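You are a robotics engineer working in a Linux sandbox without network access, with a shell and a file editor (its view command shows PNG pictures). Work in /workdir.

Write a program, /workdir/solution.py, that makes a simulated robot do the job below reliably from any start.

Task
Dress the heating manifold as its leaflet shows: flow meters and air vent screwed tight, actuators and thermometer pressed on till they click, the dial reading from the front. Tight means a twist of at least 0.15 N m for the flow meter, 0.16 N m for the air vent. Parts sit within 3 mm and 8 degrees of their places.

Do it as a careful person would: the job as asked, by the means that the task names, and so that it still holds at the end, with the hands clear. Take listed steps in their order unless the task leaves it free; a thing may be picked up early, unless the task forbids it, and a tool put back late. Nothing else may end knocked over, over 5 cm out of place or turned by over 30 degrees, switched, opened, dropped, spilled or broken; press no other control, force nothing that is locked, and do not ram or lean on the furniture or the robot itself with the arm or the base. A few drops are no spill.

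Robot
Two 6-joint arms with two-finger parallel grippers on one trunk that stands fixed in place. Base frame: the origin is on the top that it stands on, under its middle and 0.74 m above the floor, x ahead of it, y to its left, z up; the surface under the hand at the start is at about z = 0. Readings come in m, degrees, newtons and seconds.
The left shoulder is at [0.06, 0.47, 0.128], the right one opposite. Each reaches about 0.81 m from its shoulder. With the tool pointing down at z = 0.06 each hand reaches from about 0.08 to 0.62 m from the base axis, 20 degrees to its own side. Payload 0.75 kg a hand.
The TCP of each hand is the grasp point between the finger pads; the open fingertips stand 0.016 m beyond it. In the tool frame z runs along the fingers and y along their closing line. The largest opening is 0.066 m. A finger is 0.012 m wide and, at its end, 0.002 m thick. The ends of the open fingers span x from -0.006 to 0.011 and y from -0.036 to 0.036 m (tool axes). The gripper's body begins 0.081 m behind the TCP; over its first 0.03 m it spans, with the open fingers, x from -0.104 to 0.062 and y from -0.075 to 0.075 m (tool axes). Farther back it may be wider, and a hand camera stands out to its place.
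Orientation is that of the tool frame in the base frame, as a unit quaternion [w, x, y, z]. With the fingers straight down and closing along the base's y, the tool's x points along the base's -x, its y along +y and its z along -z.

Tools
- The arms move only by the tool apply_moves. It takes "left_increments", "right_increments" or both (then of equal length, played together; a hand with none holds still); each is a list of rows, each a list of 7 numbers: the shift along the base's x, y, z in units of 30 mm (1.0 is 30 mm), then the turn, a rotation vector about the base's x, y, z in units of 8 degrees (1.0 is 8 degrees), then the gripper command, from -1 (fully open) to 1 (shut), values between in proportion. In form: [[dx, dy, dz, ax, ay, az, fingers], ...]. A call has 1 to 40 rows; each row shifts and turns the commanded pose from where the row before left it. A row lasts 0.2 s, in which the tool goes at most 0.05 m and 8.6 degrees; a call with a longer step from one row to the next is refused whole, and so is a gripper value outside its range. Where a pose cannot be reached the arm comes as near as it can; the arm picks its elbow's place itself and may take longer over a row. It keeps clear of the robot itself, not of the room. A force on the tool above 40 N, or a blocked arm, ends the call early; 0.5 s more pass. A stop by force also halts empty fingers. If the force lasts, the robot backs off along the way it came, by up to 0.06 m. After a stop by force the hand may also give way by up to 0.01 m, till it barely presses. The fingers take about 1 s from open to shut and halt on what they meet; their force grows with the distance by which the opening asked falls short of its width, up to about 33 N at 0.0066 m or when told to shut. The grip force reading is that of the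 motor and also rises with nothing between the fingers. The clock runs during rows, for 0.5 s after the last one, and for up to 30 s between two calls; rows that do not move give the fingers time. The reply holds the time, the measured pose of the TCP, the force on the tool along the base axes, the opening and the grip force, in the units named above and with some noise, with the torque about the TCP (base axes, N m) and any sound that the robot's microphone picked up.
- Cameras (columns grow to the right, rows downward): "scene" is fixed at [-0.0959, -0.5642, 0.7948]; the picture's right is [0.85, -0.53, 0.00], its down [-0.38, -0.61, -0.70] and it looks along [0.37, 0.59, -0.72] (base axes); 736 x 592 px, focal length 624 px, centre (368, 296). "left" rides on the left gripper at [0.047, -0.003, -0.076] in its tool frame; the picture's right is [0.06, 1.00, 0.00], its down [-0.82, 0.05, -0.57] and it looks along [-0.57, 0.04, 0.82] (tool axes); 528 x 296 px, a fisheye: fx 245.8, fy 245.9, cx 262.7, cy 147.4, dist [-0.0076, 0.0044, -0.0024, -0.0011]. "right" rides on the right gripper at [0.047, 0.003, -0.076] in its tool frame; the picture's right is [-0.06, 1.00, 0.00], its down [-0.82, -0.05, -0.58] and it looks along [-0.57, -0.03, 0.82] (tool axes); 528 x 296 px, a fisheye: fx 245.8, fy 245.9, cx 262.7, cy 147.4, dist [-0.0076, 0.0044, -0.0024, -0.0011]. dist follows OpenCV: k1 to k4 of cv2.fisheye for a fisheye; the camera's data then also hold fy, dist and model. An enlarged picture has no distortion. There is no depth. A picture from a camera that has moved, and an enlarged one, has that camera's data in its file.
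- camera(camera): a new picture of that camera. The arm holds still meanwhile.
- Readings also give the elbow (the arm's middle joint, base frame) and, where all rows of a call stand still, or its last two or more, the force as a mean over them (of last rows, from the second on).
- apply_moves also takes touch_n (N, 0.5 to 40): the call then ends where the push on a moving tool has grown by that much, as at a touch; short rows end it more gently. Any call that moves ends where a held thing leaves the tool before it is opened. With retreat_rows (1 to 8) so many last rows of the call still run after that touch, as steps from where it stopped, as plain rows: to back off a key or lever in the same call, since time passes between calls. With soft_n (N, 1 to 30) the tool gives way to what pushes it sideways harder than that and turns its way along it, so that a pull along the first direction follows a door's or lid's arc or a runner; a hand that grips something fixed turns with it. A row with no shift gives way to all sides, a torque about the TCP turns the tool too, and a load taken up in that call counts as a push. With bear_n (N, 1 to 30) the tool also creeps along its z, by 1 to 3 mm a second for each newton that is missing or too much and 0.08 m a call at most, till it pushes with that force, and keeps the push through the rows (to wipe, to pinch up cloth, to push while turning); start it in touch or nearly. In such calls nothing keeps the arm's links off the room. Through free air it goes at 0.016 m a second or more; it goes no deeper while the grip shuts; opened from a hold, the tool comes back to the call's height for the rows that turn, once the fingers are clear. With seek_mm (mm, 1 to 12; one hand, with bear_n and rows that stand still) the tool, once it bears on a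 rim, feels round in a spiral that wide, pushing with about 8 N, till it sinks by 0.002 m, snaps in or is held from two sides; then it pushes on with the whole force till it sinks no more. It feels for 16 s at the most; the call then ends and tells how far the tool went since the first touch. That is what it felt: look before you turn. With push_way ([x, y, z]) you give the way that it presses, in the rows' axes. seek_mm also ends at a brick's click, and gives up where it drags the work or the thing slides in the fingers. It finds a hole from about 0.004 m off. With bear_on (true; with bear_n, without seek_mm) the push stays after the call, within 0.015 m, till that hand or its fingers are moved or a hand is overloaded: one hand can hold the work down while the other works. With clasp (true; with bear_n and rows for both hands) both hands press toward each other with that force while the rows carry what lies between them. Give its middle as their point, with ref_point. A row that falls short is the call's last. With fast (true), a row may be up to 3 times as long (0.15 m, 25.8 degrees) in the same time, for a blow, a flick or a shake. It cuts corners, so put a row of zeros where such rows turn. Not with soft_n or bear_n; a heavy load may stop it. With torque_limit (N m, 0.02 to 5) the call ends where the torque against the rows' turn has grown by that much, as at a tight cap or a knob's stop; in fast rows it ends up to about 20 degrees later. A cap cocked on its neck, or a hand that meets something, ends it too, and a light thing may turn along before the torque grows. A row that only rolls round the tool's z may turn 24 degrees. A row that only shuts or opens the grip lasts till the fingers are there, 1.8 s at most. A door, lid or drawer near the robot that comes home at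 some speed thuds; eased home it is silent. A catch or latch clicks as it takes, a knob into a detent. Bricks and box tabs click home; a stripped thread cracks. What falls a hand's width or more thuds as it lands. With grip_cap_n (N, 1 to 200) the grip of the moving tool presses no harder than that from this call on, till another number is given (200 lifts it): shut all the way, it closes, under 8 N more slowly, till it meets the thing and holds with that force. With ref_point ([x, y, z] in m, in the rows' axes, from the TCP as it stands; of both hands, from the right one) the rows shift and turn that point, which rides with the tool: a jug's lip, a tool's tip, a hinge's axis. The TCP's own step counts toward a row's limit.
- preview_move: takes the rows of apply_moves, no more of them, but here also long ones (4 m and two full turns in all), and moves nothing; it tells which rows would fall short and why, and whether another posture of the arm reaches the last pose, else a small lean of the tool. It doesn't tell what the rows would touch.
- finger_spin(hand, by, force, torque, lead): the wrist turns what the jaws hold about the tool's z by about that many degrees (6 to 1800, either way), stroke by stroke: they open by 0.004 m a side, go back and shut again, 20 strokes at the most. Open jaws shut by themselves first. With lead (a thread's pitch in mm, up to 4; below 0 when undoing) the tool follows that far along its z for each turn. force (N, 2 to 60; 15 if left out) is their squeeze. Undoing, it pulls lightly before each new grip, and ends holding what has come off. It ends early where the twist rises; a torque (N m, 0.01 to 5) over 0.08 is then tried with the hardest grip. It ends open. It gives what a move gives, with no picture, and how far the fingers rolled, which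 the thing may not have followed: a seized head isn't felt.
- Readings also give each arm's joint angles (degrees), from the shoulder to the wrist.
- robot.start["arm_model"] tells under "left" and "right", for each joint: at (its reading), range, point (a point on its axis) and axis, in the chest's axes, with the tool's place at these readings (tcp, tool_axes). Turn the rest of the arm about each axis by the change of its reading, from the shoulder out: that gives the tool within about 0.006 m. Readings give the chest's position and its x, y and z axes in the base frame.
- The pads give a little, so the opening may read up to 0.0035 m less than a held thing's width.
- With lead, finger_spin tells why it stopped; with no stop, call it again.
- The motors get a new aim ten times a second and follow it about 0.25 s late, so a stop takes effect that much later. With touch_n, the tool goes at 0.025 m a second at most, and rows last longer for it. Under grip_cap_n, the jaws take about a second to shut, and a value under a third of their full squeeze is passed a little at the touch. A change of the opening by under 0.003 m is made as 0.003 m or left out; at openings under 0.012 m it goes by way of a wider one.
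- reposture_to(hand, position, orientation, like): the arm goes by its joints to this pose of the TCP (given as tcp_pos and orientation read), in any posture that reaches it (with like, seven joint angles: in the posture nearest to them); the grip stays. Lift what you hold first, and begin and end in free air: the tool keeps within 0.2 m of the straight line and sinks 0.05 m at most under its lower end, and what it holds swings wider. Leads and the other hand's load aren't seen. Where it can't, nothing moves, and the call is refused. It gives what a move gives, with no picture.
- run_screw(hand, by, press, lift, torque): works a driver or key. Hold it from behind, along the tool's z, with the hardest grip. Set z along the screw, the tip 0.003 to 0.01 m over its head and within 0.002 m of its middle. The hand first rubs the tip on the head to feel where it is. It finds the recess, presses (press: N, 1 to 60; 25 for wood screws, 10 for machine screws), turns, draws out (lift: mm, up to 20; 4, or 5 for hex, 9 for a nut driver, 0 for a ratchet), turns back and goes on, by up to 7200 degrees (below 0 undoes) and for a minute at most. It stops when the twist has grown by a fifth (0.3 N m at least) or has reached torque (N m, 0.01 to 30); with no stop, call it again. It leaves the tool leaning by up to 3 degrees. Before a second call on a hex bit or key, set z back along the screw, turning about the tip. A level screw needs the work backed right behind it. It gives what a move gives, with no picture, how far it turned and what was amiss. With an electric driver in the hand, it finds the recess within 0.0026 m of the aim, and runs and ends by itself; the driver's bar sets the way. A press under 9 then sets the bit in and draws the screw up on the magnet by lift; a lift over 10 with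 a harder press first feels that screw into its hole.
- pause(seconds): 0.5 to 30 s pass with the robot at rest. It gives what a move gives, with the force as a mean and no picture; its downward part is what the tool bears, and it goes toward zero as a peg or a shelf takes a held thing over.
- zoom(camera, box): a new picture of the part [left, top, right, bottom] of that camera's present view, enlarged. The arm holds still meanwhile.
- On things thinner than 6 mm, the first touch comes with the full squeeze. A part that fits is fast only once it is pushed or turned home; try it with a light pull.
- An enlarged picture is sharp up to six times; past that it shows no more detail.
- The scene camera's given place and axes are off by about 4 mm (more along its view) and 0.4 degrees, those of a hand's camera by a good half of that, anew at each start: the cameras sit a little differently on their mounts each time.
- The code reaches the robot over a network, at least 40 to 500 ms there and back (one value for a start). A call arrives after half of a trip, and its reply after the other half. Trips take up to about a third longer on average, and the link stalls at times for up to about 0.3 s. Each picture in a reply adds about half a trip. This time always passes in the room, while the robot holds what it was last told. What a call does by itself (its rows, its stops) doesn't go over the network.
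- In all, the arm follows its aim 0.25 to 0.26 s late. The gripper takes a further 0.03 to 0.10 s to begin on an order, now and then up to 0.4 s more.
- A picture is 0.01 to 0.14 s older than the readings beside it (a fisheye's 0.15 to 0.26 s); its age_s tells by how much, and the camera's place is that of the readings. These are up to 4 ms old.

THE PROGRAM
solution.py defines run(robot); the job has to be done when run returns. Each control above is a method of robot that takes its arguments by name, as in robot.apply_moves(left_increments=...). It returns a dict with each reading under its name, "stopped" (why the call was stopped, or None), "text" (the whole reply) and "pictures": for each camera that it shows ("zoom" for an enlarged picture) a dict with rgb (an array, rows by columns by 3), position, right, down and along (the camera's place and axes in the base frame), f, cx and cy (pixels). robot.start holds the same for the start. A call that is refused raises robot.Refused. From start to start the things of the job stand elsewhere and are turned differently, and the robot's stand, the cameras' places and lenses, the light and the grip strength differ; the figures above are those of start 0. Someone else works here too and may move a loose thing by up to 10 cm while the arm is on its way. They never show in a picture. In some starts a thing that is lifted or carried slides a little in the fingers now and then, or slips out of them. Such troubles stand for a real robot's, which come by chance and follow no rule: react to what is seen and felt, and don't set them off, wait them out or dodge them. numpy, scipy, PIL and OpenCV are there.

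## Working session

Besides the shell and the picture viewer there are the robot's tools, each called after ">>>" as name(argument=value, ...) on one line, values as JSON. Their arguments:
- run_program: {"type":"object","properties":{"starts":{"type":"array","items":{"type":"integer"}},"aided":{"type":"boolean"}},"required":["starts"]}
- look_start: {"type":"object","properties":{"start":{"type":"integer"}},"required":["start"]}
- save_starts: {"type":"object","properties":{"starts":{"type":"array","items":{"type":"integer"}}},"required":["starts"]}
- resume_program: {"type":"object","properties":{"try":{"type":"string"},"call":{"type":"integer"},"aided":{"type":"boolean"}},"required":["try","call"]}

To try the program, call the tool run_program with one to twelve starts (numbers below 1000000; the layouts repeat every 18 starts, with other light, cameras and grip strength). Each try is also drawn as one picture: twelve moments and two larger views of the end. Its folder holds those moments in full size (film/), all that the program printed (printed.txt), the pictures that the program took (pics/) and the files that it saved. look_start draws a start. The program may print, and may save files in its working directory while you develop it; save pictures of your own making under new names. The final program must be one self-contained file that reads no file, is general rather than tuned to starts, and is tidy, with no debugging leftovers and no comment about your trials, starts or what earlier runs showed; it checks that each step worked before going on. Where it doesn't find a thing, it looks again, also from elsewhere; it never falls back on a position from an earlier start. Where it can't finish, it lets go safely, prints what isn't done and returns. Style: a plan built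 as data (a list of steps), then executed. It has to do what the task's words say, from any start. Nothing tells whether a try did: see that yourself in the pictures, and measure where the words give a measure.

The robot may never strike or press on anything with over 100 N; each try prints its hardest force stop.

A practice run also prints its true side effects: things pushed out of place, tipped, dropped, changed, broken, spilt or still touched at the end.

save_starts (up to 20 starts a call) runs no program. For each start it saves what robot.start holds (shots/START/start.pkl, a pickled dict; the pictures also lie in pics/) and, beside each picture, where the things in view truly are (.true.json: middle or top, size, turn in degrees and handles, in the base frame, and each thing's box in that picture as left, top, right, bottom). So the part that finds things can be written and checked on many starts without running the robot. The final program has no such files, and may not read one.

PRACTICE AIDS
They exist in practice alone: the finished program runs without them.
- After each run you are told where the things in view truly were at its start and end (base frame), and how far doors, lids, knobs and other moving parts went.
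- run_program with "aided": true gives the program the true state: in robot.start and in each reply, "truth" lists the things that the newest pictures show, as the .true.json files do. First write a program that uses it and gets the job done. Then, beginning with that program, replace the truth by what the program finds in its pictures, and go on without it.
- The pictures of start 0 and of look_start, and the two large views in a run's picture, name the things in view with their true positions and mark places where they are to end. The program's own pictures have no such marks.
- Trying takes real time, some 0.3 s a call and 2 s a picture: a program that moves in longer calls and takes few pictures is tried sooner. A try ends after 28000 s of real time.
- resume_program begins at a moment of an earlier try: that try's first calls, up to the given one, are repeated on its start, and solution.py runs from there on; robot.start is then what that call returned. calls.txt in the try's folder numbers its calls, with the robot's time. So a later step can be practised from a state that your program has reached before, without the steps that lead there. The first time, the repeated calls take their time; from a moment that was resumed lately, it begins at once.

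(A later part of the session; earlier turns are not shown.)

```bash
cd /workdir && cat src/d_arm.py
```

```text
# ---------------------------------------------------------------- the arms

STIFFNESS = np.array([3.3, 3.3, 3.4, 0.88, 1.9, 0.4])          # N m for each degree
SAG = np.array([0, 0.155, 0.125, 0, 0.3, 0])                   # degrees for each N m of the arm's weight
DRAG = np.array([0.13, 0.235, 0.13, 0.15, 0.17, 0.17])         # degrees that friction takes without a load
OPENING = 66 * MM
# How far off an arm may be: joint zeros (degrees), its foot (m), its camera's place (m) and axes (rad).
ARM_DOUBT = np.array([1.5, 1.0, 1.0, 3.0, 2.0, 2.0, *[2.5 * MM] * 6, *[0.005] * 3])


class Setback(Exception):
    """A step did not go as it should."""


def friction_band(joints):
    """How far each joint's command leads it when it stands freely, and how much more it takes to move it."""
    elbow = UPPER_ARM * np.sin(np.radians(joints[1] + UPPER_BEND))
    wrist = elbow + FOREARM * np.sin(np.radians(joints[1] + joints[2]))
    hand = wrist + 0.09 * np.sin(np.radians(joints[1] + joints[2] + joints[4]))
    weight = np.array([0, 8.3 * (elbow + hand) + 3.9 * wrist, 3.9 * (wrist - elbow) + 8.3 * (hand - elbow),
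                       0, 8.3 * (hand - wrist), 0])
    return -SAG * weight, DRAG + 0.075 * np.abs(weight)


class Arm:
    """One arm: its readings, where its tool truly is, and moves that make up for sag and friction."""

    def __init__(self, rig, name, start):
        self.rig, self.name = rig, name
        self.signs = np.array([-1, 1, 1, -1, 1, -1]) if name == "left" else np.ones(6)
        self.side = 1 if name == "left" else -1
        self.errors = np.zeros(len(ARM_DOUBT))
        self.fingers = -1.0
        self.shoulder = np.array(start["arm_model"][name]["point"][1]) + start["chest position"]
        self.read(start)
        self.command = self.reading
        self.mount = inverse(self.reading) @ View(start["pictures"][name]).pose

    def read(self, reply):
        w, x, y, z = reply[self.name + "_orientation"]
        self.reading = pose(reply[self.name + "_tcp_pos"], Rotation.from_quat([x, y, z, w]).as_matrix())
        self.posture = [float(angle) for angle in reply[self.name + "_joint angles"]]
        self.joints = backward(self.shoulder, self.reading, np.delete(self.posture, 2) * self.signs)
        self.width = reply[self.name + "_width"]
        self.twist = -np.dot(reply[self.name + "_moment"], self.reading[:3, 2])

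    @property
    def tool(self):
        return self.true_tool(self.errors)

    @property
    def camera(self):
        return self.tool @ self.true_mount(self.errors)

    def true_tool(self, errors):
        return forward(self.shoulder + errors[6:9], self.joints + errors[:6])

    def true_mount(self, errors):
        return nudge(self.mount, errors[9:])

    def joints_for(self, tool, margin=0.0):
        """The joint readings at which the tool truly has this pose; None if it can't with so much of SPARE left."""
        joints = backward(self.shoulder + self.errors[6:9], tool) - self.errors[:6]
        mirrored = joints * self.signs
        within = (JOINT_LOW + margin * SPARE < mirrored) & (mirrored < JOINT_HIGH - margin * SPARE)
        return joints if within.all() else None

    def strain(self, tool):
        """How awkward a pose is for the arm; infinite where it has no room to correct it."""
        joints = self.joints_for(tool, 1.0)
        if joints is None:
            return np.inf
        return (max(0, 45 - joints[2]) / 15) ** 2 + (joints[3] / 60) ** 2 + (joints[5] / 200) ** 2

    def within_reach(self, tool):
        """The pose, moved as little as needed toward the middle of the arm's range."""
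        way = unit((self.hub[:3, 3] - tool[:3, 3]) * [1, 1, 0])
        for distance in np.arange(0, 0.2, 0.01):
            if self.joints_for(shifted(tool, distance * way), 0.6) is not None:
                return shifted(tool, distance * way)
        return tool

    def over(self, inward, radius, z, tilt=0.0, roll=0.0):
        """A tool pose at a heading toward the robot's middle and a distance from the shoulder, tilted outward."""
        around = turn(UP, -self.side * inward)
        position = self.shoulder * [1, 1, 0] + around @ [radius, 0, z]
        return pose(position, around @ turn(AXIS_Y, -tilt) @ turn(UP, roll) @ DOWN)

    @property
    def rest(self):
        return self.over(0, 0.26, 0.25)

    @property
    def hub(self):
        return self.over(40, 0.34, 0.26)

    def restate(self):
        """Name the command outright, so that it is known exactly."""
        self.command = forward(self.shoulder, self.joints + friction_band(self.joints)[0])
        x, y, z, w = Rotation.from_matrix(self.command[:3, :3]).as_quat()
        self.rig.call("reposture_to", hand=self.name, position=self.command[:3, 3].tolist(), orientation=[w, x, y, z],
                      like=self.posture)

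    def path(self, waypoints, step, ease=True):
        """Joint readings along straight lines of the wrist through the waypoints, slowing down at the end."""
        path = [self.joints]
        for number, tool in enumerate(waypoints, 1):
            start, end = path[-1], self.joints_for(tool)
            if end is None:
                raise Setback(f"the {self.name} arm can't reach {tool[:3, 3].round(3)}")
            a, b = (forward(self.shoulder, joints) @ pose((0, 0, -HAND)) for joints in (start, end))
            length = np.linalg.norm(b[:3, 3] - a[:3, 3])
            swing = np.abs(end - start)[3:].max() / 7 + abs(end[0] - start[0]) / 12
            count = int(np.ceil(max(length / step, swing, 1)))
            shares = list(np.arange(1, count + 1) / count)
            while ease and number == len(waypoints) and length * (1 - ([0] + shares)[-2]) > 4 * MM:
                shares.insert(-1, 0.4 * ([0] + shares)[-2] + 0.6)
            for share in shares:
                joints = start + share * (end - start)
                wrist = pose(a[:3, 3] + share * (b[:3, 3] - a[:3, 3]), forward(self.shoulder, joints)[:3, :3])
                path.append(backward(self.shoulder, wrist @ pose((0, 0, HAND)), joints))
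        return path

    def rows_to(self, commands):
        """Rows that take the command through these poses."""
        rows = []
        for a, b in zip([self.command, *commands], commands):
            shift, swing = b[:3, 3] - a[:3, 3], turn_vector(b[:3, :3] @ a[:3, :3].T)
            count = int(np.ceil(max(np.linalg.norm(shift) / 0.048, np.linalg.norm(swing) / 8.4, 1)))
            rows += [[*shift / count / 0.03, *swing / count / 8, self.fingers]] * count
        return rows

    def still(self, count=2):
        return [[0, 0, 0, 0, 0, 0, self.fingers]] * count

    def play(self, rows, **options):
        """Run rows, in as many calls as they need, and keep track of the command; gives the last reply."""
        for first in range(0, len(rows), 40):
            some = np.array(rows[first:first + 40], float)
            reply = self.rig.call("apply_moves", **{self.name + "_increments": some.tolist()}, **options)
            for row in some:
                swing = Rotation.from_rotvec(8 * row[3:6], degrees=True).as_matrix()
                self.command = pose(self.command[:3, 3] + 0.03 * row[:3], swing @ self.command[:3, :3])
            if reply["stopped"] or "out of reach" in reply["text"]:
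                self.restate()
                if not (reply["stopped"] and options):
                    raise Setback(f"the {self.name} arm was stopped: {reply['stopped'] or 'out of reach'}")
                break
        return reply

    def flex(self, joints, force):
        """How far each joint's command has to lead it for the tool to exert a force."""
        here = forward(self.shoulder, joints)[:3, 3]
        levers = [np.degrees(forward(self.shoulder, joints + step)[:3, 3] - here) / 0.01 for step in np.eye(6) * 0.01]
        return np.array(levers) @ force / STIFFNESS

    def move(self, *waypoints, step=0.04, push=0.0, **options):
        """Go through the waypoints, each joint's command leading it by what sag and friction take; then push down."""
        path = self.path(waypoints, step)
        ways, commands = np.zeros(6), []
        for before, after in zip(path, path[1:]):
            ways = np.where(np.abs(after - before) > 0.02, np.sign(after - before), ways)
            rest, drag = friction_band(after)
            commands.append(forward(self.shoulder, after + rest + ways * drag))
        if push:
            flex = self.flex(after, -push * UP)
            ways = np.clip(flex / drag, -1, 1)
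            commands = commands[:-1] + [forward(self.shoulder, after + rest + ways * drag + flex)] * 2
        return self.play(self.rows_to(commands) + self.still(), **options)

    def sweep(self, tools, pace, **options):
        """Turn through poses round a part; where the tool stands upright it just rolls, by pace degrees a row."""
        if angle_between(tools[-1][:3, 2], -UP) > 4:
            return self.move(*tools, **options)
        degrees = self.joints_for(tools[-1])[5] - self.joints[5]
        count = 1 + int(abs(degrees) / pace)
        row = [0, 0, 0, *self.command[:3, 2] * degrees / count / 8, self.fingers]
        return self.play([row] * count + self.still(), **options)

    def feel_in(self):
        """Bear down and feel round till the held part sinks into its hole."""
        self.play(self.still(4), bear_n=5, seek_mm=4, push_way=[0, 0, -1])
        self.restate()

    def miss(self, tool):
        """How far the tool is from a pose, with a degree counted as a millimetre."""
        here = self.tool
        return max(np.linalg.norm(tool[:3, 3] - here[:3, 3]),
                   np.linalg.norm(turn_vector(tool[:3, :3] @ here[:3, :3].T)) * MM)

    def settle(self, tool, within=0.8 * MM, tries=4):
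        for _ in range(tries):
            if self.miss(tool) < within:
                break
            self.move(tool, step=0.01)

    def open_to(self, width):
        self.fingers = float(np.clip(1 - 2 * width / OPENING, -1, 1))
        self.play(self.still(2))
```

```bash
cd /workdir && cat src/e_parts.py src/f_rig.py
```

```text
# ---------------------------------------------------------------- the kit (mm)

BOARD_TOP = 9 * MM
PORT_X, END_X, RED_Y, BLUE_Y = (-65, -5, 55), 118.1, 50, -45
BAR_TOP, BOSS_TOP, VALVE_TOP, POCKET_TOP = 78.7, 93, 95, 103
NEEDLE = 160.0                                                 # degrees from the dial's lettering to its needle


def manifold_shape():
    """Origin under the plate's middle, the ball valves toward -x, the red bar toward +y."""
    shape = Shape(2.0)
    shape.box((0, 0, 4.7), (328.2, 168.2, 3), STEEL, 0.3, 2)
    for y, cue in ((RED_Y, RED), (BLUE_Y, BLUE)):
        shape.box((15, y, BAR_TOP - 16.7), (249.4, 33.4, 33.4), BRASS, 4.5, 2)
        shape.box((-136.9, y, BAR_TOP + 7.4), (42.8, 11.1, 8.2), cue, 2)
        shape.box((-134, y, BAR_TOP - 16), (48, 30, 30))
        shape.box((144, y, BAR_TOP - 16), (10, 28, 28))
    for x in (*PORT_X, END_X):
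        shape.cylinder((x, RED_Y), BAR_TOP, BOSS_TOP, 12.3, ANY)
        shape.rim((x, RED_Y), BOSS_TOP - 0.3, 12.3, ANY)
        shape.rim((x, RED_Y), BOSS_TOP, 7.6, ANY)
    for x in PORT_X:
        shape.cylinder((x, BLUE_Y), BAR_TOP, BAR_TOP + 5, 16)
        shape.cylinder((x, BLUE_Y), BAR_TOP + 5, VALVE_TOP - 1, 13.3, ANY)
        shape.rim((x, BLUE_Y), VALVE_TOP - 1, 13.3, ANY, 1)
        shape.rim((x, BLUE_Y), VALVE_TOP, 12, ANY)
        shape.cylinder((x, BLUE_Y), VALVE_TOP, VALVE_TOP + 5.2, 1.9, STEEL)
        shape.rim((x, BLUE_Y), VALVE_TOP + 5.2, 1.9, STEEL, 1)
    shape.cylinder((END_X, BLUE_Y), BAR_TOP, POCKET_TOP, 8.8, ANY)
    shape.rim((END_X, BLUE_Y), POCKET_TOP - 0.4, 8.8, ANY)
    shape.rim((END_X, BLUE_Y), POCKET_TOP, 4.5, ANY)
    for x in (-103, 82):
        shape.box((x, 2.5, 27), (10, 145, 42))
    return shape


def flow_meter_shape():
    shape = Shape(1.5)
    shape.cylinder((0, 0), 0, 15, 6.5)
    shape.drum(15.1, 31.5, 13.1, RED)
    shape.cylinder((0, 0), 31.5, 67, 7.5, ANY)
    shape.rim((0, 0), 33, 7.5, RED, -1, inward=True)
    shape.rim((0, 0), 67, 7.5, ANY, 1)
    for z, side in product(np.arange(39.3, 64, 6), (-1, 1)):
        shape.rim((0, 0), z + 0.23 * side, 7.6, DARK, -1, inward=side > 0, fine=True)
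    return shape


def vent_shape():
    shape = Shape(1.5)
    shape.cylinder((0, 0), 0, 21, 6.5)
    shape.drum(21, 52.5, 17, BRASS)
    shape.cylinder((0, 0), 52.5, 56.2, 15)
    shape.rim((0, 0), 56.2, 15, ANY)
    shape.drum(56.2, 64.3, 4.35, GREY)
    return shape


def ring_shape():
    shape = Shape(1.5, bore=13.9)
    shape.drum(1, 8, 19.55, GREY)
    shape.cylinder((0, 0), 8, 15, 16.15)
    shape.rim((0, 0), 15, 16.15, WHITE, -1)
    shape.rim((0, 0), 15, 13.9, DARK, 1)
    shape.rim((0, 0), 15, 13.9, GREY, -1, inward=True)
    shape.rim((0, 0), 1, 13.9, GREY, 1, inward=True)
    return shape


def actuator_shape():
    shape = Shape(1.8)
    shape.drum(0, 45, 21.1, WHITE)
    shape.cylinder((0, 0), 45, 50, 18.05)
    shape.drum(50, 53, 7.9, BLUE)
    for z, radius in ((0, 16.8), (13.7, 21.15), (19.6, 21.15), (50, 18.05)):
        shape.rim((0, 0), z, radius, ANY)
    return shape


def thermometer_shape():
    shape = Shape(1.5)
    shape.cylinder((0, 0), 0, 20, 4)
    shape.drum(20, 32.5, 20, STEEL)
    shape.rim((0, 0), 33.5, 18.7, WHITE)
    return shape


def dial_shape():
    """The ticks and the needle of the thermometer's dial, whose lettering runs along x."""
    shape, face = Shape(0.8), 33.5 * UP
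    shape.cylinder((0, 0), 20, 33, 20)
    for degrees in range(-30, 211, 20):
        out, across, _ = turn(UP, degrees).T
        shape.rod(face + 15 * out, face + 17.2 * out, 0.45, DARK)
        shape.rod(face + 16.1 * out - 0.2 * across, face + 16.1 * out + 0.2 * across, 1.35, DARK)
    shape.rod(face, face + 11 * turn(UP, NEEDLE)[:, 0], 0.45, RED, 1.5)
    return shape


def board_shape():
    shape = Shape(8.0)
    shape.box((0, 0, -4.5), (840, 300, 9), RED)
    return shape


@dataclass(frozen=True, eq=False)
class Kind:
    """A kind of part. Heights count from its foot; the fingers hold it by its drum, from tip upward."""
    name: str
    shape: Shape
    colour: int
    width: float
    tip: float
    middle: float
    height: float
    lean: float
    least_evidence: float


FLOW_METER = Kind("flow meter", flow_meter_shape(), RED, 26 * MM, 19 * MM, 27 * MM, 69 * MM, 90, 70)
VENT = Kind("air vent", vent_shape(), BRASS, 34 * MM, 27 * MM, 40 * MM, 64 * MM, 90, 110)
RING = Kind("adapter ring", ring_shape(), GREY, 38.5 * MM, 2 * MM, 8 * MM, 15 * MM, 20, 90)
ACTUATOR = Kind("actuator", actuator_shape(), WHITE, 42 * MM, 20 * MM, 27 * MM, 54 * MM, 90, 150)
THERMOMETER = Kind("dial thermometer", thermometer_shape(), STEEL, 40.5 * MM, 21 * MM, 28 * MM, 33.5 * MM, 52, 100)
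KINDS = FLOW_METER, VENT, ACTUATOR, THERMOMETER, RING
SCREWED = FLOW_METER, VENT
STEMMED = *SCREWED, THERMOMETER
MANIFOLD, BOARD, DIAL = manifold_shape(), board_shape(), dial_shape()


@dataclass(frozen=True, eq=False)
class Port:
    """A part's place on the manifold, with the heights of its foot as it enters, as it rests loose and when home."""
    name: str
    kind: Kind
    xy: tuple
    mouth: float
    rest: float
    seat: float
    needs: "Port" = None

    def foot(self, height):
        return pose(np.array([*self.xy, height]) * MM)


BOSSES = [Port(f"flow meter {n}", FLOW_METER, (x, RED_Y), BOSS_TOP, 86.6, 82) for n, x in enumerate(PORT_X, 1)]
END_BOSS = Port("air vent", VENT, (END_X, RED_Y), BOSS_TOP, 88, 82)
VALVES = [Port(f"adapter ring {n}", RING, (x, BLUE_Y), VALVE_TOP, 83, 83) for n, x in enumerate(PORT_X, 1)]
COLLARS = [Port(f"actuator {n}", ACTUATOR, valve.xy, 98, 93, 92, valve) for n, valve in enumerate(VALVES, 1)]
POCKET = Port("thermometer", THERMOMETER, (END_X, BLUE_Y), POCKET_TOP, 84, 83)


# ---------------------------------------------------------------- the hand as its own camera sees it (mm)

FINGER_EDGE = np.array([(11.88, 11.3, -4), (8.72, 0.13, 15.9), (-1.37, -0.15, 14.96), (-17.86, 4.51, -30)])
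FINGER_PATCHES = (
    np.array([(8.7, 0.1, 15.9), (-1.4, -0.15, 15), (-28, 7.3, -57), (-10, 10, -85), (20, 65, -80), (19.5, 38, -52)]),
    np.array([(20, 10, -38), (21.5, 19, -37), (21.5, 35, -37), (19, 45, -39), (5, 62, -55), (-5, 12, -60)]))
WIDE_BOX = (114, 0, 414, 200)


class Fingers:
    """The edges of both fingers near their tips, in the tool's frame."""

    def __init__(self, width):
        self.width = width

    def corners(self, points):
        return [(points * MM + [0, self.width / 2, 0]) * [1, side, 1] for side in (1, -1)]

    def outline(self, view, placed, blockers=()):
        points, along, out = [], [], []
        for corners in self.corners(FINGER_EDGE):
            for start, end, count in zip(corners, corners[1:], (14, 5, 24)):
                line = np.linspace(start, end, count + 2)[1:-1]
                points += list(line)
                along += [unit(end - start)] * count
                out += list(unit(line - corners.mean(0)))
        outline = Outline(np.array(points), np.array(along), np.array(out), np.full(len(points), DARK))
        return outline.only(view.shows(view.pixel(carry(placed, outline.points))))

    def hide(self, view, placed):
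        mask = np.zeros(view.hidden.shape, np.uint8)
        for corners in (corners for patch in FINGER_PATCHES for corners in self.corners(patch)):
            border = np.concatenate([np.linspace(a, b, 12) for a, b in zip(corners, np.roll(corners, -1, 0))])
            cv2.fillPoly(mask, [np.clip(view.pixel(carry(placed, border)), -3000, 3000).astype(np.int32)], 1)
        view.hidden |= cv2.dilate(mask, np.ones((7, 7), np.uint8)) > 0


# ---------------------------------------------------------------- the robot and what it believes

SEEN = 0.6                                                     # share of a shape's edges that has to show


def gaussian_prior(placed, covariance):
    whiten = np.linalg.inv(np.linalg.cholesky(covariance))
    return lambda at: whiten @ difference(placed, at)


class Rig:
    """Both arms, and a Kalman filter over their errors and the manifold's place (x, y, heading)."""

    def __init__(self, robot):
        self.robot, self.snaps = robot, 0
        self.arms = self.left, self.right = [Arm(self, name, robot.start) for name in ("left", "right")]
        count = len(ARM_DOUBT)
        self.slots = {self.left: slice(0, count), self.right: slice(count, 2 * count)}
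        self.doubt = np.concatenate([ARM_DOUBT, ARM_DOUBT, [20 * MM, 20 * MM, 3.0]])
        self.state, self.covariance = np.zeros(len(self.doubt)), np.diag(self.doubt ** 2)
        for arm in self.arms:
            arm.errors = self.state[self.slots[arm]]

    def call(self, control, **arguments):
        try:
            reply = getattr(self.robot, control)(**arguments)
        except self.robot.Refused as refusal:
            raise Setback(f"{control} was refused: {refusal}") from refusal
        self.snaps += "heard: snap" in reply["text"]
        for arm in self.arms if "left_tcp_pos" in reply else ():
            arm.read(reply)
        return reply

    def picture(self, camera, box=None):
        reply = self.call("camera", camera=camera) if box is None else self.call(
            "zoom", camera=camera, box=[int(edge) for edge in box])
        return View(reply["pictures"][camera if box is None else "zoom"])

    def look(self, arm, box=WIDE_BOX):
        """A picture from a hand, with the fingers masked."""
        view = self.picture(arm.name, box)
        view.pose = arm.camera
        Fingers(arm.width).hide(view, inverse(arm.true_mount(arm.errors)))
        return view

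    def manifold(self, state=None):
        x, y, degrees = (self.state if state is None else state)[-3:]
        return pose((x, y, BOARD_TOP), turn(UP, degrees))

    def put_manifold(self, seen):
        self.state[-3:] = *seen[:2, 3], heading(seen[:3, 0])

    def loosen_manifold(self, shift, degrees):
        self.covariance[-3:, -3:] += np.diag([shift, shift, degrees]) ** 2

    def learn(self, view, shape, predict, jitter, blockers=(), start=None):
        """Fit a shape whose pose in the view predict(state) gives, and update the filter if it is seen."""
        expected = predict(self.state)
        slopes = np.column_stack([difference(expected, predict(self.state + 0.01 * step)) / (0.01 * size)
                                  for step, size in zip(np.diag(self.doubt), self.doubt)])
        spread = (slopes @ (self.covariance + np.diag(jitter * self.doubt) ** 2) @ slopes.T
                  + np.diag([0.3 * MM] * 3 + [0.001] * 3) ** 2)
        prior = gaussian_prior(expected, spread)
        fit = fit_shape(view, shape, expected if start is None else start, prior, blockers=blockers)
        if fit.support < 0.75:
            guesses = [turned(expected, turn(UP, degrees), np.zeros(3)) for degrees in (-3, 0, 3)]
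            found = search_shape(view, shape, guesses, 0.13 * view.f, prior, blockers)
            fit = max(fit, found, key=lambda each: each.support * each.count ** 0.25)
        if fit.support > SEEN:
            gain = self.covariance @ slopes.T @ np.linalg.inv(spread)
            self.state += gain @ difference(expected, fit.placed)
            self.covariance -= gain @ (spread - np.linalg.inv(fit.information)) @ gain.T
        return fit

    def learn_mount(self, arm):
        slot = self.slots[arm]
        return self.learn(self.picture(arm.name, WIDE_BOX), Fingers(arm.width),
                          lambda state: inverse(arm.true_mount(state[slot])), 0.05)

    def learn_manifold(self, arm, view, blockers=(), start=None):
        """Gives the manifold's pose as this view shows it, or None; blockers are (shape, pose) pairs."""
        slot, blockers = self.slots[arm], [(shape, inverse(view.pose) @ where) for shape, where in blockers]

        def predict(state):
            return inverse(arm.true_tool(state[slot]) @ arm.true_mount(state[slot])) @ self.manifold(state)

        fit = self.learn(view, MANIFOLD, predict, 0.1, blockers, start)
        view.pose = arm.camera
        return view.pose @ fit.placed if fit.support > SEEN else None
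```

```bash
cd /workdir && cat src/g_find.py src/h_bench.py
```

```text
# ---------------------------------------------------------------- finding things

def level_grid(xs, ys, z):
    return np.stack(np.broadcast_arrays(xs[:, None], ys[None], z), -1)


def likely_places(view, shape, cue, level, foot, step, headings=(0,)):
    """Where a view, laid flat, best shows the shape's section at a level in its colour: (score, pose), best first."""
    grid = level_grid(np.arange(-0.12, 0.62, step), np.arange(-0.72, 0.72, step), foot + level)
    points = carry(inverse(view.pose), grid)
    pixels = view.pixel(points)
    shown = view.shows(pixels) & (points[..., 2] > 0.01)
    if not shown.any():
        return []
    chart = view.read(np.full(len(grid), cue), pixels)
    chart = np.clip(chart - np.median(chart[shown]), -1.5, 1.5) * shown
    size = max(np.hypot(*(np.abs(solid[:2]) + solid[3:5])) for solid in shape.solids) + 7 * step
    span = step * np.arange(-int(size / step), int(size / step) + 1)
    scores = []
    for degrees in headings:
        around = level_grid(span, span, level) @ turn(UP, degrees)
        gaps = shape.distance(around.reshape(-1, 3)).reshape(around.shape[:2])
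        inside, outside = gaps < 0, (2 * step < gaps) & (gaps < 7 * step)
        scores.append(cv2.filter2D(chart, -1, inside / inside.sum() - 0.8 * outside / outside.sum()))
    best = np.max(scores, 0)
    peaks = np.argwhere((best >= cv2.dilate(best, np.ones((17, 17), np.uint8))) & (best > 0))
    places = [(best[i, j], pose([*grid[i, j, :2], foot], turn(UP, headings[np.argmax([s[i, j] for s in scores])])))
              for i, j in peaks]
    return sorted(places, key=lambda place: -place[0])


def find_level(view, shape, cue, level, step):
    """The best fit of a long thing that lies level on the board's top."""
    fits = []
    for _, place in likely_places(view, shape, cue, level, BOARD_TOP, step, range(0, 360, 4))[:2]:
        for flip in (0, 180):
            guess = inverse(view.pose) @ place @ pose(rotation=turn(UP, flip))
            prior = gaussian_prior(guess, np.diag([0.05, 0.03, 0.015, 0.06, 0.06, 0.1]) ** 2)
            guesses = [guess @ pose((along, 0, 0), turn(UP, degrees))
                       for along in (-0.06, -0.03, 0, 0.03, 0.06) for degrees in (-3, 0, 3)]
            span = 0.02 * view.f / np.linalg.norm(guess[:3, 3])
            fit = search_shape(view, shape, guesses, span, prior, pitch=2, tries=8)
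            fits.append(fit_shape(view, shape, fit.placed, prior, reaches=(8, 8, 6, 4, 3, 2, 1.5, 1.2)))
    return max(fits, key=lambda fit: fit.support * fit.count ** 0.25, default=Fit(np.eye(4)))


@dataclass(eq=False)
class Part:
    """A part, its foot's pose, the share of its edges that the picture showed, and their length less the rest's."""
    kind: Kind
    pose: np.ndarray
    support: float = 1.0
    evidence: float = 0.0
    setbacks: int = 0

    @property
    def middle(self):
        return carry(self.pose, UP * self.kind.middle)

    @property
    def tilt(self):
        return angle_between(self.pose[:3, 2], UP)


def part_points(kind):
    return np.array([(*turn(UP, degrees)[0, :2] * radius, z + end * half)
                     for _, _, z, radius, _, half in kind.shape.solids
                     for end in (-1, 0, 1) for degrees in range(0, 360, 30)])


def resting(kind, point, tilt=0, toward=0, sight=UP):
    """The pose of a part on the board, its middle on a line of sight through a point, its top tilted to a heading."""
    placed = pose(rotation=turn(UP, toward) @ turn(AXIS_Y, tilt)) @ pose(-UP * kind.middle)
    height = BOARD_TOP - carry(placed, part_points(kind))[:, 2].min() + 5 * MM * (kind in STEMMED and tilt == 0)
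    return shifted(placed, point + sight * (height - point[2]) / sight[2])


def any_pose(kind, point, view):
    """Guesses for all the ways in which a part that shows at a point may rest."""
    ways = [(0, 0), *((kind.lean, toward) for toward in range(0, 360, 30))] + [(180, 0)] * (kind not in SCREWED)
    return [resting(kind, point, *way, view.pose[:3, 3] - point) for way in ways]


def fit_part(view, kind, guesses, span, blockers, doubt, axes=np.eye(3)):
    """The part as it best fits the view within span of a guessed pose; the first guess is the likeliest.

    doubt: how far it may lie from the guess along (mm) and about (degrees) the axes. blockers: (shape, pose) pairs.
    """
    eye, middle, axes = inverse(view.pose), UP * kind.middle, view.pose[:3, :3].T @ axes
    guesses, blockers = [eye @ guess for guess in guesses], [(shape, eye @ where) for shape, where in blockers]
    pixels = span * view.f / np.linalg.norm(carry(guesses[0], middle))
    by_tilt = {}
    for guess, start in best_starts(view, kind.shape, guesses, pixels, blockers, max(1.5, pixels / 10)):
        by_tilt.setdefault(round(angle_between(guess[:3, 2], eye[:3, 2]) / 10), []).append((guess, start))
    parts = [Part(kind, view.pose @ guesses[0], 0.0)]
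    for guess, start in (pair for group in by_tilt.values() for pair in group[:2 + len(group) // 16]):
        def prior(at):
            return np.concatenate([(carry(at, middle) - carry(guess, middle)) @ axes / MM,
                                   turn_vector(at[:3, :3] @ guess[:3, :3].T) @ axes]) / doubt

        fit = fit_shape(view, kind.shape, start, prior, (4, 3, 2, 1.5, 1.2), blockers)
        evidence = fit.count * (2 * fit.support - 1) * kind.shape.spacing - 3 * np.sum(prior(fit.placed) ** 2)
        evidence *= 1 if angle_between(guess[:3, 2], guesses[0][:3, 2]) < 40 else 0.75
        part = Part(kind, view.pose @ fit.placed, fit.support, evidence)
        parts.append(read_dial(view, part) if kind is THERMOMETER and fit.support > 0.35 else part)
    return max(parts, key=lambda part: part.evidence)


def read_dial(view, part):
    """Turn a thermometer's pose so that its dial's lettering runs along x; without a needle it is no thermometer."""
    if carry(inverse(part.pose), view.pose[:3, 3])[2] < part.kind.height:
        return part
    placed = inverse(view.pose) @ part.pose
    angles, radii = np.radians(np.arange(360.0))[:, None], np.linspace(3 * MM, 13 * MM, 12)
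    face = np.stack(np.broadcast_arrays(radii * np.cos(angles), radii * np.sin(angles), part.kind.height), -1)
    redness = view.read(np.full(360, RED), view.pixel(carry(placed, face))).mean(1)
    redness -= np.median(redness)
    if redness.max() < 0.12:
        return Part(part.kind, part.pose, 0.0)
    near = redness.argmax() + np.arange(-15, 16)
    placed = placed @ pose(rotation=turn(UP, np.average(near, weights=np.maximum(redness[near % 360], 0) ** 2) - NEEDLE))
    strict = copy(view)
    strict.leniency = 0.0
    prior = gaussian_prior(placed, np.diag([4 * MM] * 3 + [0.1, 0.1, 0.15]) ** 2)
    guesses = [placed @ pose(rotation=turn(UP, degrees)) for degrees in (0, -5, 5)]
    starts = best_starts(strict, DIAL, guesses, 2.5 * MM * view.f / np.linalg.norm(placed[:3, 3]), (), 1.0)[:2]
    fits = [fit_shape(strict, DIAL, start, prior, (2, 1.5, 1.2, 1.2)) for _, start in starts]
    fit = max(fits, key=lambda fit: fit.support, default=Fit(placed))
    return Part(part.kind, view.pose @ (fit.placed if fit.support > 0.7 else placed), max(part.support, fit.support),
                part.evidence + 150 * (fit.support > 0.7))


def fit_resting(view, kind, guesses, span, blockers):
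    tilt = 8 if kind is RING else 2
    return fit_part(view, kind, guesses, span, blockers, (20, 20, 5, tilt, tilt, 20))


def in_plain_view(view, point, blockers):
    """Whether the view shows all round a point, from well above it."""
    eye, around = view.pose[:3, 3], point + [0.02 * turn(UP, degrees)[0] for degrees in range(0, 360, 45)]
    return (angle_between(eye - point, UP) < 58 and view.shows(view.pixel(carry(inverse(view.pose), around))).all()
            and not any(shape.hides(carry(inverse(where), eye), carry(inverse(where), [point, point * [1, 1, 0]])).all()
                        for shape, where in blockers))


def detect(view, blockers, expected=()):
    """All loose parts in a view: each kind is fitted where one is expected, and where a patch of its colour shows."""
    parts, found = [], []
    for kind in KINDS:
        patches = [place[:3, 3] + UP * kind.middle for score, place in
                   likely_places(view, kind.shape, kind.colour, kind.middle, BOARD_TOP, 2 * MM) if score > 0.22]
        trials = [[part.pose, *any_pose(kind, part.middle, view)] for part in expected if part.kind is kind]
        trials += [any_pose(kind, patch, view) for patch in patches if in_plain_view(view, patch, blockers)][:8]
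        for guesses in trials:
            middle = carry(guesses[0], UP * kind.middle)
            if not any(np.linalg.norm(part.middle - middle) < 0.02 for part in parts
                       if part.evidence > 1.4 * part.kind.least_evidence):
                parts.append(fit_resting(view, kind, guesses, 17 * MM, blockers))
    for part in sorted(parts, key=lambda part: -part.evidence):
        if part.evidence > part.kind.least_evidence and all(np.linalg.norm(part.middle - f.middle) > 0.025 for f in found):
            found.append(part)
    return found


# ---------------------------------------------------------------- room for the hands

HAND_BOXES = (((-19, -75, -98), (20, 75, -74)), ((20, -9, -93), (61, 9, -73)),
              ((-113, -22, -137), (-62, 22, -95)), ((-38, -26, -200), (31, 26, -85)))
LEANS = (0, *(way * lean for lean in (8, 16, 24, 32, 40, 48, 60, 75, 90, 105, 120, 135) for way in (1, -1)))
SPINS = range(0, 360, 15)
STEEPEST = 52                                                  # degrees of the tool from the vertical
TRAVEL_FLOOR = 0.1                                             # clears every loose part, seen or not
APPROACH_GAP, RELEASE_GAP = 16 * MM, 9 * MM


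def box_points(low, high, spacing):
    lines = [np.linspace(a, b, 1 + int(np.ceil((b - a) / spacing))) for a, b in zip(low, high)]
    points = np.stack(np.meshgrid(*lines), -1).reshape(-1, 3)
    return points[((points == low) | (points == high)).any(1)]


@lru_cache
def hand_points(width):
    """Points all over the hand, in the tool's frame."""
    points = [box_points(low, high, 13) for low, high in HAND_BOXES]
    for z in range(16, -75, -6):
        back, front = (np.interp(z, [-75, -55, 16], edge) for edge in ([-19, -27, -1.4], [20, 29, 8.7]))
        inner, outer = np.interp(z, [-55, 16], [7, 0]), np.interp(z, [-55, -37, 16], [27, 25, 2])
        section = [(back, inner), (front, inner), (0.6 * back, outer), (3, outer), (0.85 * front, outer)]
        points.append([(x, side * (y + width / 2 / MM), z) for x, y in section for side in (1, -1)])
    return np.vstack(points) * MM


def grip(kind, lean, spin):
    """The tool's pose in a part's frame, spun about its axis and leant about the closing line."""
    rotation, angle = turn(UP, spin) @ turn(AXIS_Y, -lean) @ DOWN, np.radians(abs(lean))
    height = kind.tip + (6 * np.cos(angle) + 5 * np.sin(angle)) * MM if abs(lean) < STEEPEST else kind.middle
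    pad = np.array([0 if lean == 0 and kind in SCREWED else 3.5, 0, 10]) * MM
    return pose(UP * height - rotation @ pad, rotation)


def backed(tool, distance):
    return tool @ pose((0, 0, -distance))


def standoff(kind):
    """How far back the open fingers stand just clear of a part."""
    return max(30 * MM, kind.height - kind.tip + 6 * MM)


class Bench:
    """What is known to stand on the table, and the ways for the hands among it."""

    def __init__(self, rig):
        self.rig, self.board_place = rig, np.eye(4)
        self.loose, self.holders, self.mounted = [], [], {}
        self.body, self.leaflet = Shape(), Shape()
        self.body.cylinder((0, 0), 0, 600, 60)
        for arm in rig.arms:
            self.body.cylinder(arm.shoulder[:2] / MM, 0, 25, 110)
            self.body.cylinder(arm.shoulder[:2] / MM, 0, 175, 84)
            self.body.cylinder(arm.shoulder[:2] / MM, 175, 220, 70)
        self.leaflet.box((100, 0, 100), (200, 900, 400))

    @property
    def board(self):
        return self.rig.manifold() @ self.board_place

    def note_holder(self, kind, foot):
        """Remember the empty holder that a part with a stem was drawn from."""
        self.holders = [(kind, foot)] + [held for held in self.holders if np.linalg.norm((held[1] - foot)[:3, 3]) > 0.02]

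    def fixtures(self, besides=None):
        """The manifold and what is on it, as (shape, pose) pairs."""
        manifold = self.rig.manifold()
        return [(MANIFOLD, manifold), *((port.kind.shape, manifold @ foot)
                                        for port, foot in self.mounted.items() if port is not besides)]

    def obstacles(self, besides=None):
        """All that the hands keep off; the leaflet is taken to lean back from anywhere behind the board."""
        board = self.board
        behind = unit(board[:3, 1] * np.sign(board[0, 1]))
        leaflet = pose(board[:3, 3] + 0.165 * behind, turn(UP, heading(behind)) @ turn(AXIS_Y, 17))
        return [*self.fixtures(besides), (self.body, np.eye(4)), (self.leaflet, leaflet),
                *((part.kind.shape, part.pose) for part in self.loose if part is not besides)]

    def room(self, points, obstacles):
        """The least gap between the points and anything; the ground, well known, may come nearer."""
        ground = min(points[:, 2].min(), BOARD.distance(carry(inverse(self.board), points)).min())
        room = 3 * ground + 3 * MM
        for shape, where in obstacles:
            local = carry(inverse(where), points)
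            local = local[shape.within(local, 0.04)]
            room = min(room, shape.distance(local).min() if len(local) else 0.04)
        return room

    def cost(self, arm, tools, width, obstacles):
        """How hard it is for a hand to take all these poses; infinite if it can't."""
        tilt = angle_between(tools[0][:3, 2], -UP)
        strain = max(arm.strain(tool) for tool in tools) if tilt < STEEPEST else np.inf
        if strain == np.inf:
            return strain
        room = self.room(np.vstack([carry(tool, hand_points(width)) for tool in tools]), obstacles) / MM
        return strain + (tilt / 25) ** 2 + (max(0, 12 - room) / 4) ** 2 if room > 2.5 else np.inf

    def grips(self, arm, kind, foot, rise, gap, besides, leans=LEANS):
        """{(lean, spin): cost} for the grips with which a hand can come to a part's pose, and lift it by rise."""
        obstacles, costs = self.obstacles(besides), {}
        for lean, spin in product(leans, SPINS):
            tool = foot @ grip(kind, lean, spin)
            tools = [tool, backed(tool, standoff(kind) / 2), backed(tool, standoff(kind)), shifted(tool, rise * UP)]
            costs[lean, spin] = self.cost(arm, tools, kind.width + gap, obstacles)
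        return {key: cost for key, cost in costs.items() if cost < np.inf}

    def vantage(self, point, distance):
        """The hand, and the pose for it, that best looks down on a point from a distance."""
        obstacles = self.obstacles()
        options = [(arm, backed(pose(point, turn(UP, spin) @ turn(AXIS_Y, lean) @ DOWN), distance))
                   for arm in self.rig.arms for lean in (0, 15, -15, 30, -30) for spin in range(0, 360, 30)]
        costs = [self.cost(arm, [tool, backed(tool, -0.02)], OPENING, obstacles) for arm, tool in options]
        if min(costs) == np.inf:
            raise Setback(f"no hand can look at {point.round(3)}")
        return options[np.argmin(costs)]

    def route(self, arm, goal, load=np.zeros((0, 3)), besides=None):
        """Waypoints up, across and down to a goal, as low as is clear; load: points of what the hand holds."""
        obstacles, points = self.obstacles(besides), np.vstack([hand_points(round(arm.width, 3)), load])

        def sweep(path):
            return np.vstack([carry(forward(arm.shoulder + arm.errors[6:9], joints + arm.errors[:6]), points)
                              for joints in path])

        start, options = arm.tool, []
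        for via, height in product(([], [arm.hub]), np.arange(max(start[2, 3], goal[2, 3]), 0.33, 0.015)):
            way = [arm.within_reach(shifted(tool, UP * (height - tool[2, 3]))) for tool in (start, *via, goal)] + [goal]
            if any(arm.joints_for(tool) is None for tool in way):
                continue
            up, most, whole = (arm.path(way[:count], 0.015, ease=False) for count in (1, -1, len(way)))
            across = sweep(most[len(up) - 1:])
            if across[:, 2].min() > TRAVEL_FLOOR:
                ends = self.room(sweep(whole[1:len(up)] + whole[len(most):]), obstacles)
                allowed = min(self.room(carry(tool, points), obstacles) for tool in (start, goal))
                options.append((min(self.room(across, obstacles), ends + max(14 * MM, 18 * MM - allowed)), way))
                if options[-1][0] > 16 * MM:
                    break
        room, way = max(options, key=lambda option: option[0], default=(0, None))
        if room < 6 * MM:
            raise Setback(f"the {arm.name} hand has no clear way to {goal[:3, 3].round(3)}")
        return way

    def free_spots(self, part):
        """Points on the board with room for a part and the hand, the best first."""
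        grid = level_grid(np.arange(-0.375, 0.38, 0.03), np.arange(-0.105, 0.11, 0.03), 0.02).reshape(-1, 3)
        grid = carry(self.board, grid)
        obstacles = self.obstacles(part) + [(kind.shape, foot) for kind, foot in self.holders]
        room = np.min([shape.distance(carry(inverse(where), grid)) for shape, where in obstacles], 0)
        merit = np.minimum(room, 0.1) - 0.25 * np.linalg.norm(grid - part.middle, axis=1)
        return [grid[i] for i in np.argsort(-merit) if room[i] > 0.05]

    def longest_stroke(self, port):
        """(arm, lean, spins): the widest clockwise sweep that a hand can make round a part in its port."""
        foot, obstacles, strokes = self.rig.manifold() @ port.foot(port.seat), self.obstacles(port), []
        for arm, lean in product(self.rig.arms, LEANS[:9]):
            spins = range(0, -720, -10)
            tools = [foot @ grip(port.kind, lean, spin) for spin in spins[:36]]
            clear = [self.cost(arm, [tool, shifted(tool, 6 * MM * UP), backed(tool, standoff(port.kind))],
                               port.kind.width + RELEASE_GAP, obstacles) < np.inf for tool in tools]
            for is_clear, run in groupby(spins, key=lambda spin: clear[-spin // 10 % 36]):
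                run = list(run)
                if is_clear and len(run) > 3:
                    strokes.append((10 * len(run) - 4 * abs(lean), arm, lean, run))
        if not strokes:
            raise Setback(f"no hand can turn the {port.name}")
        return max(strokes, key=lambda stroke: stroke[0])[1:]
```

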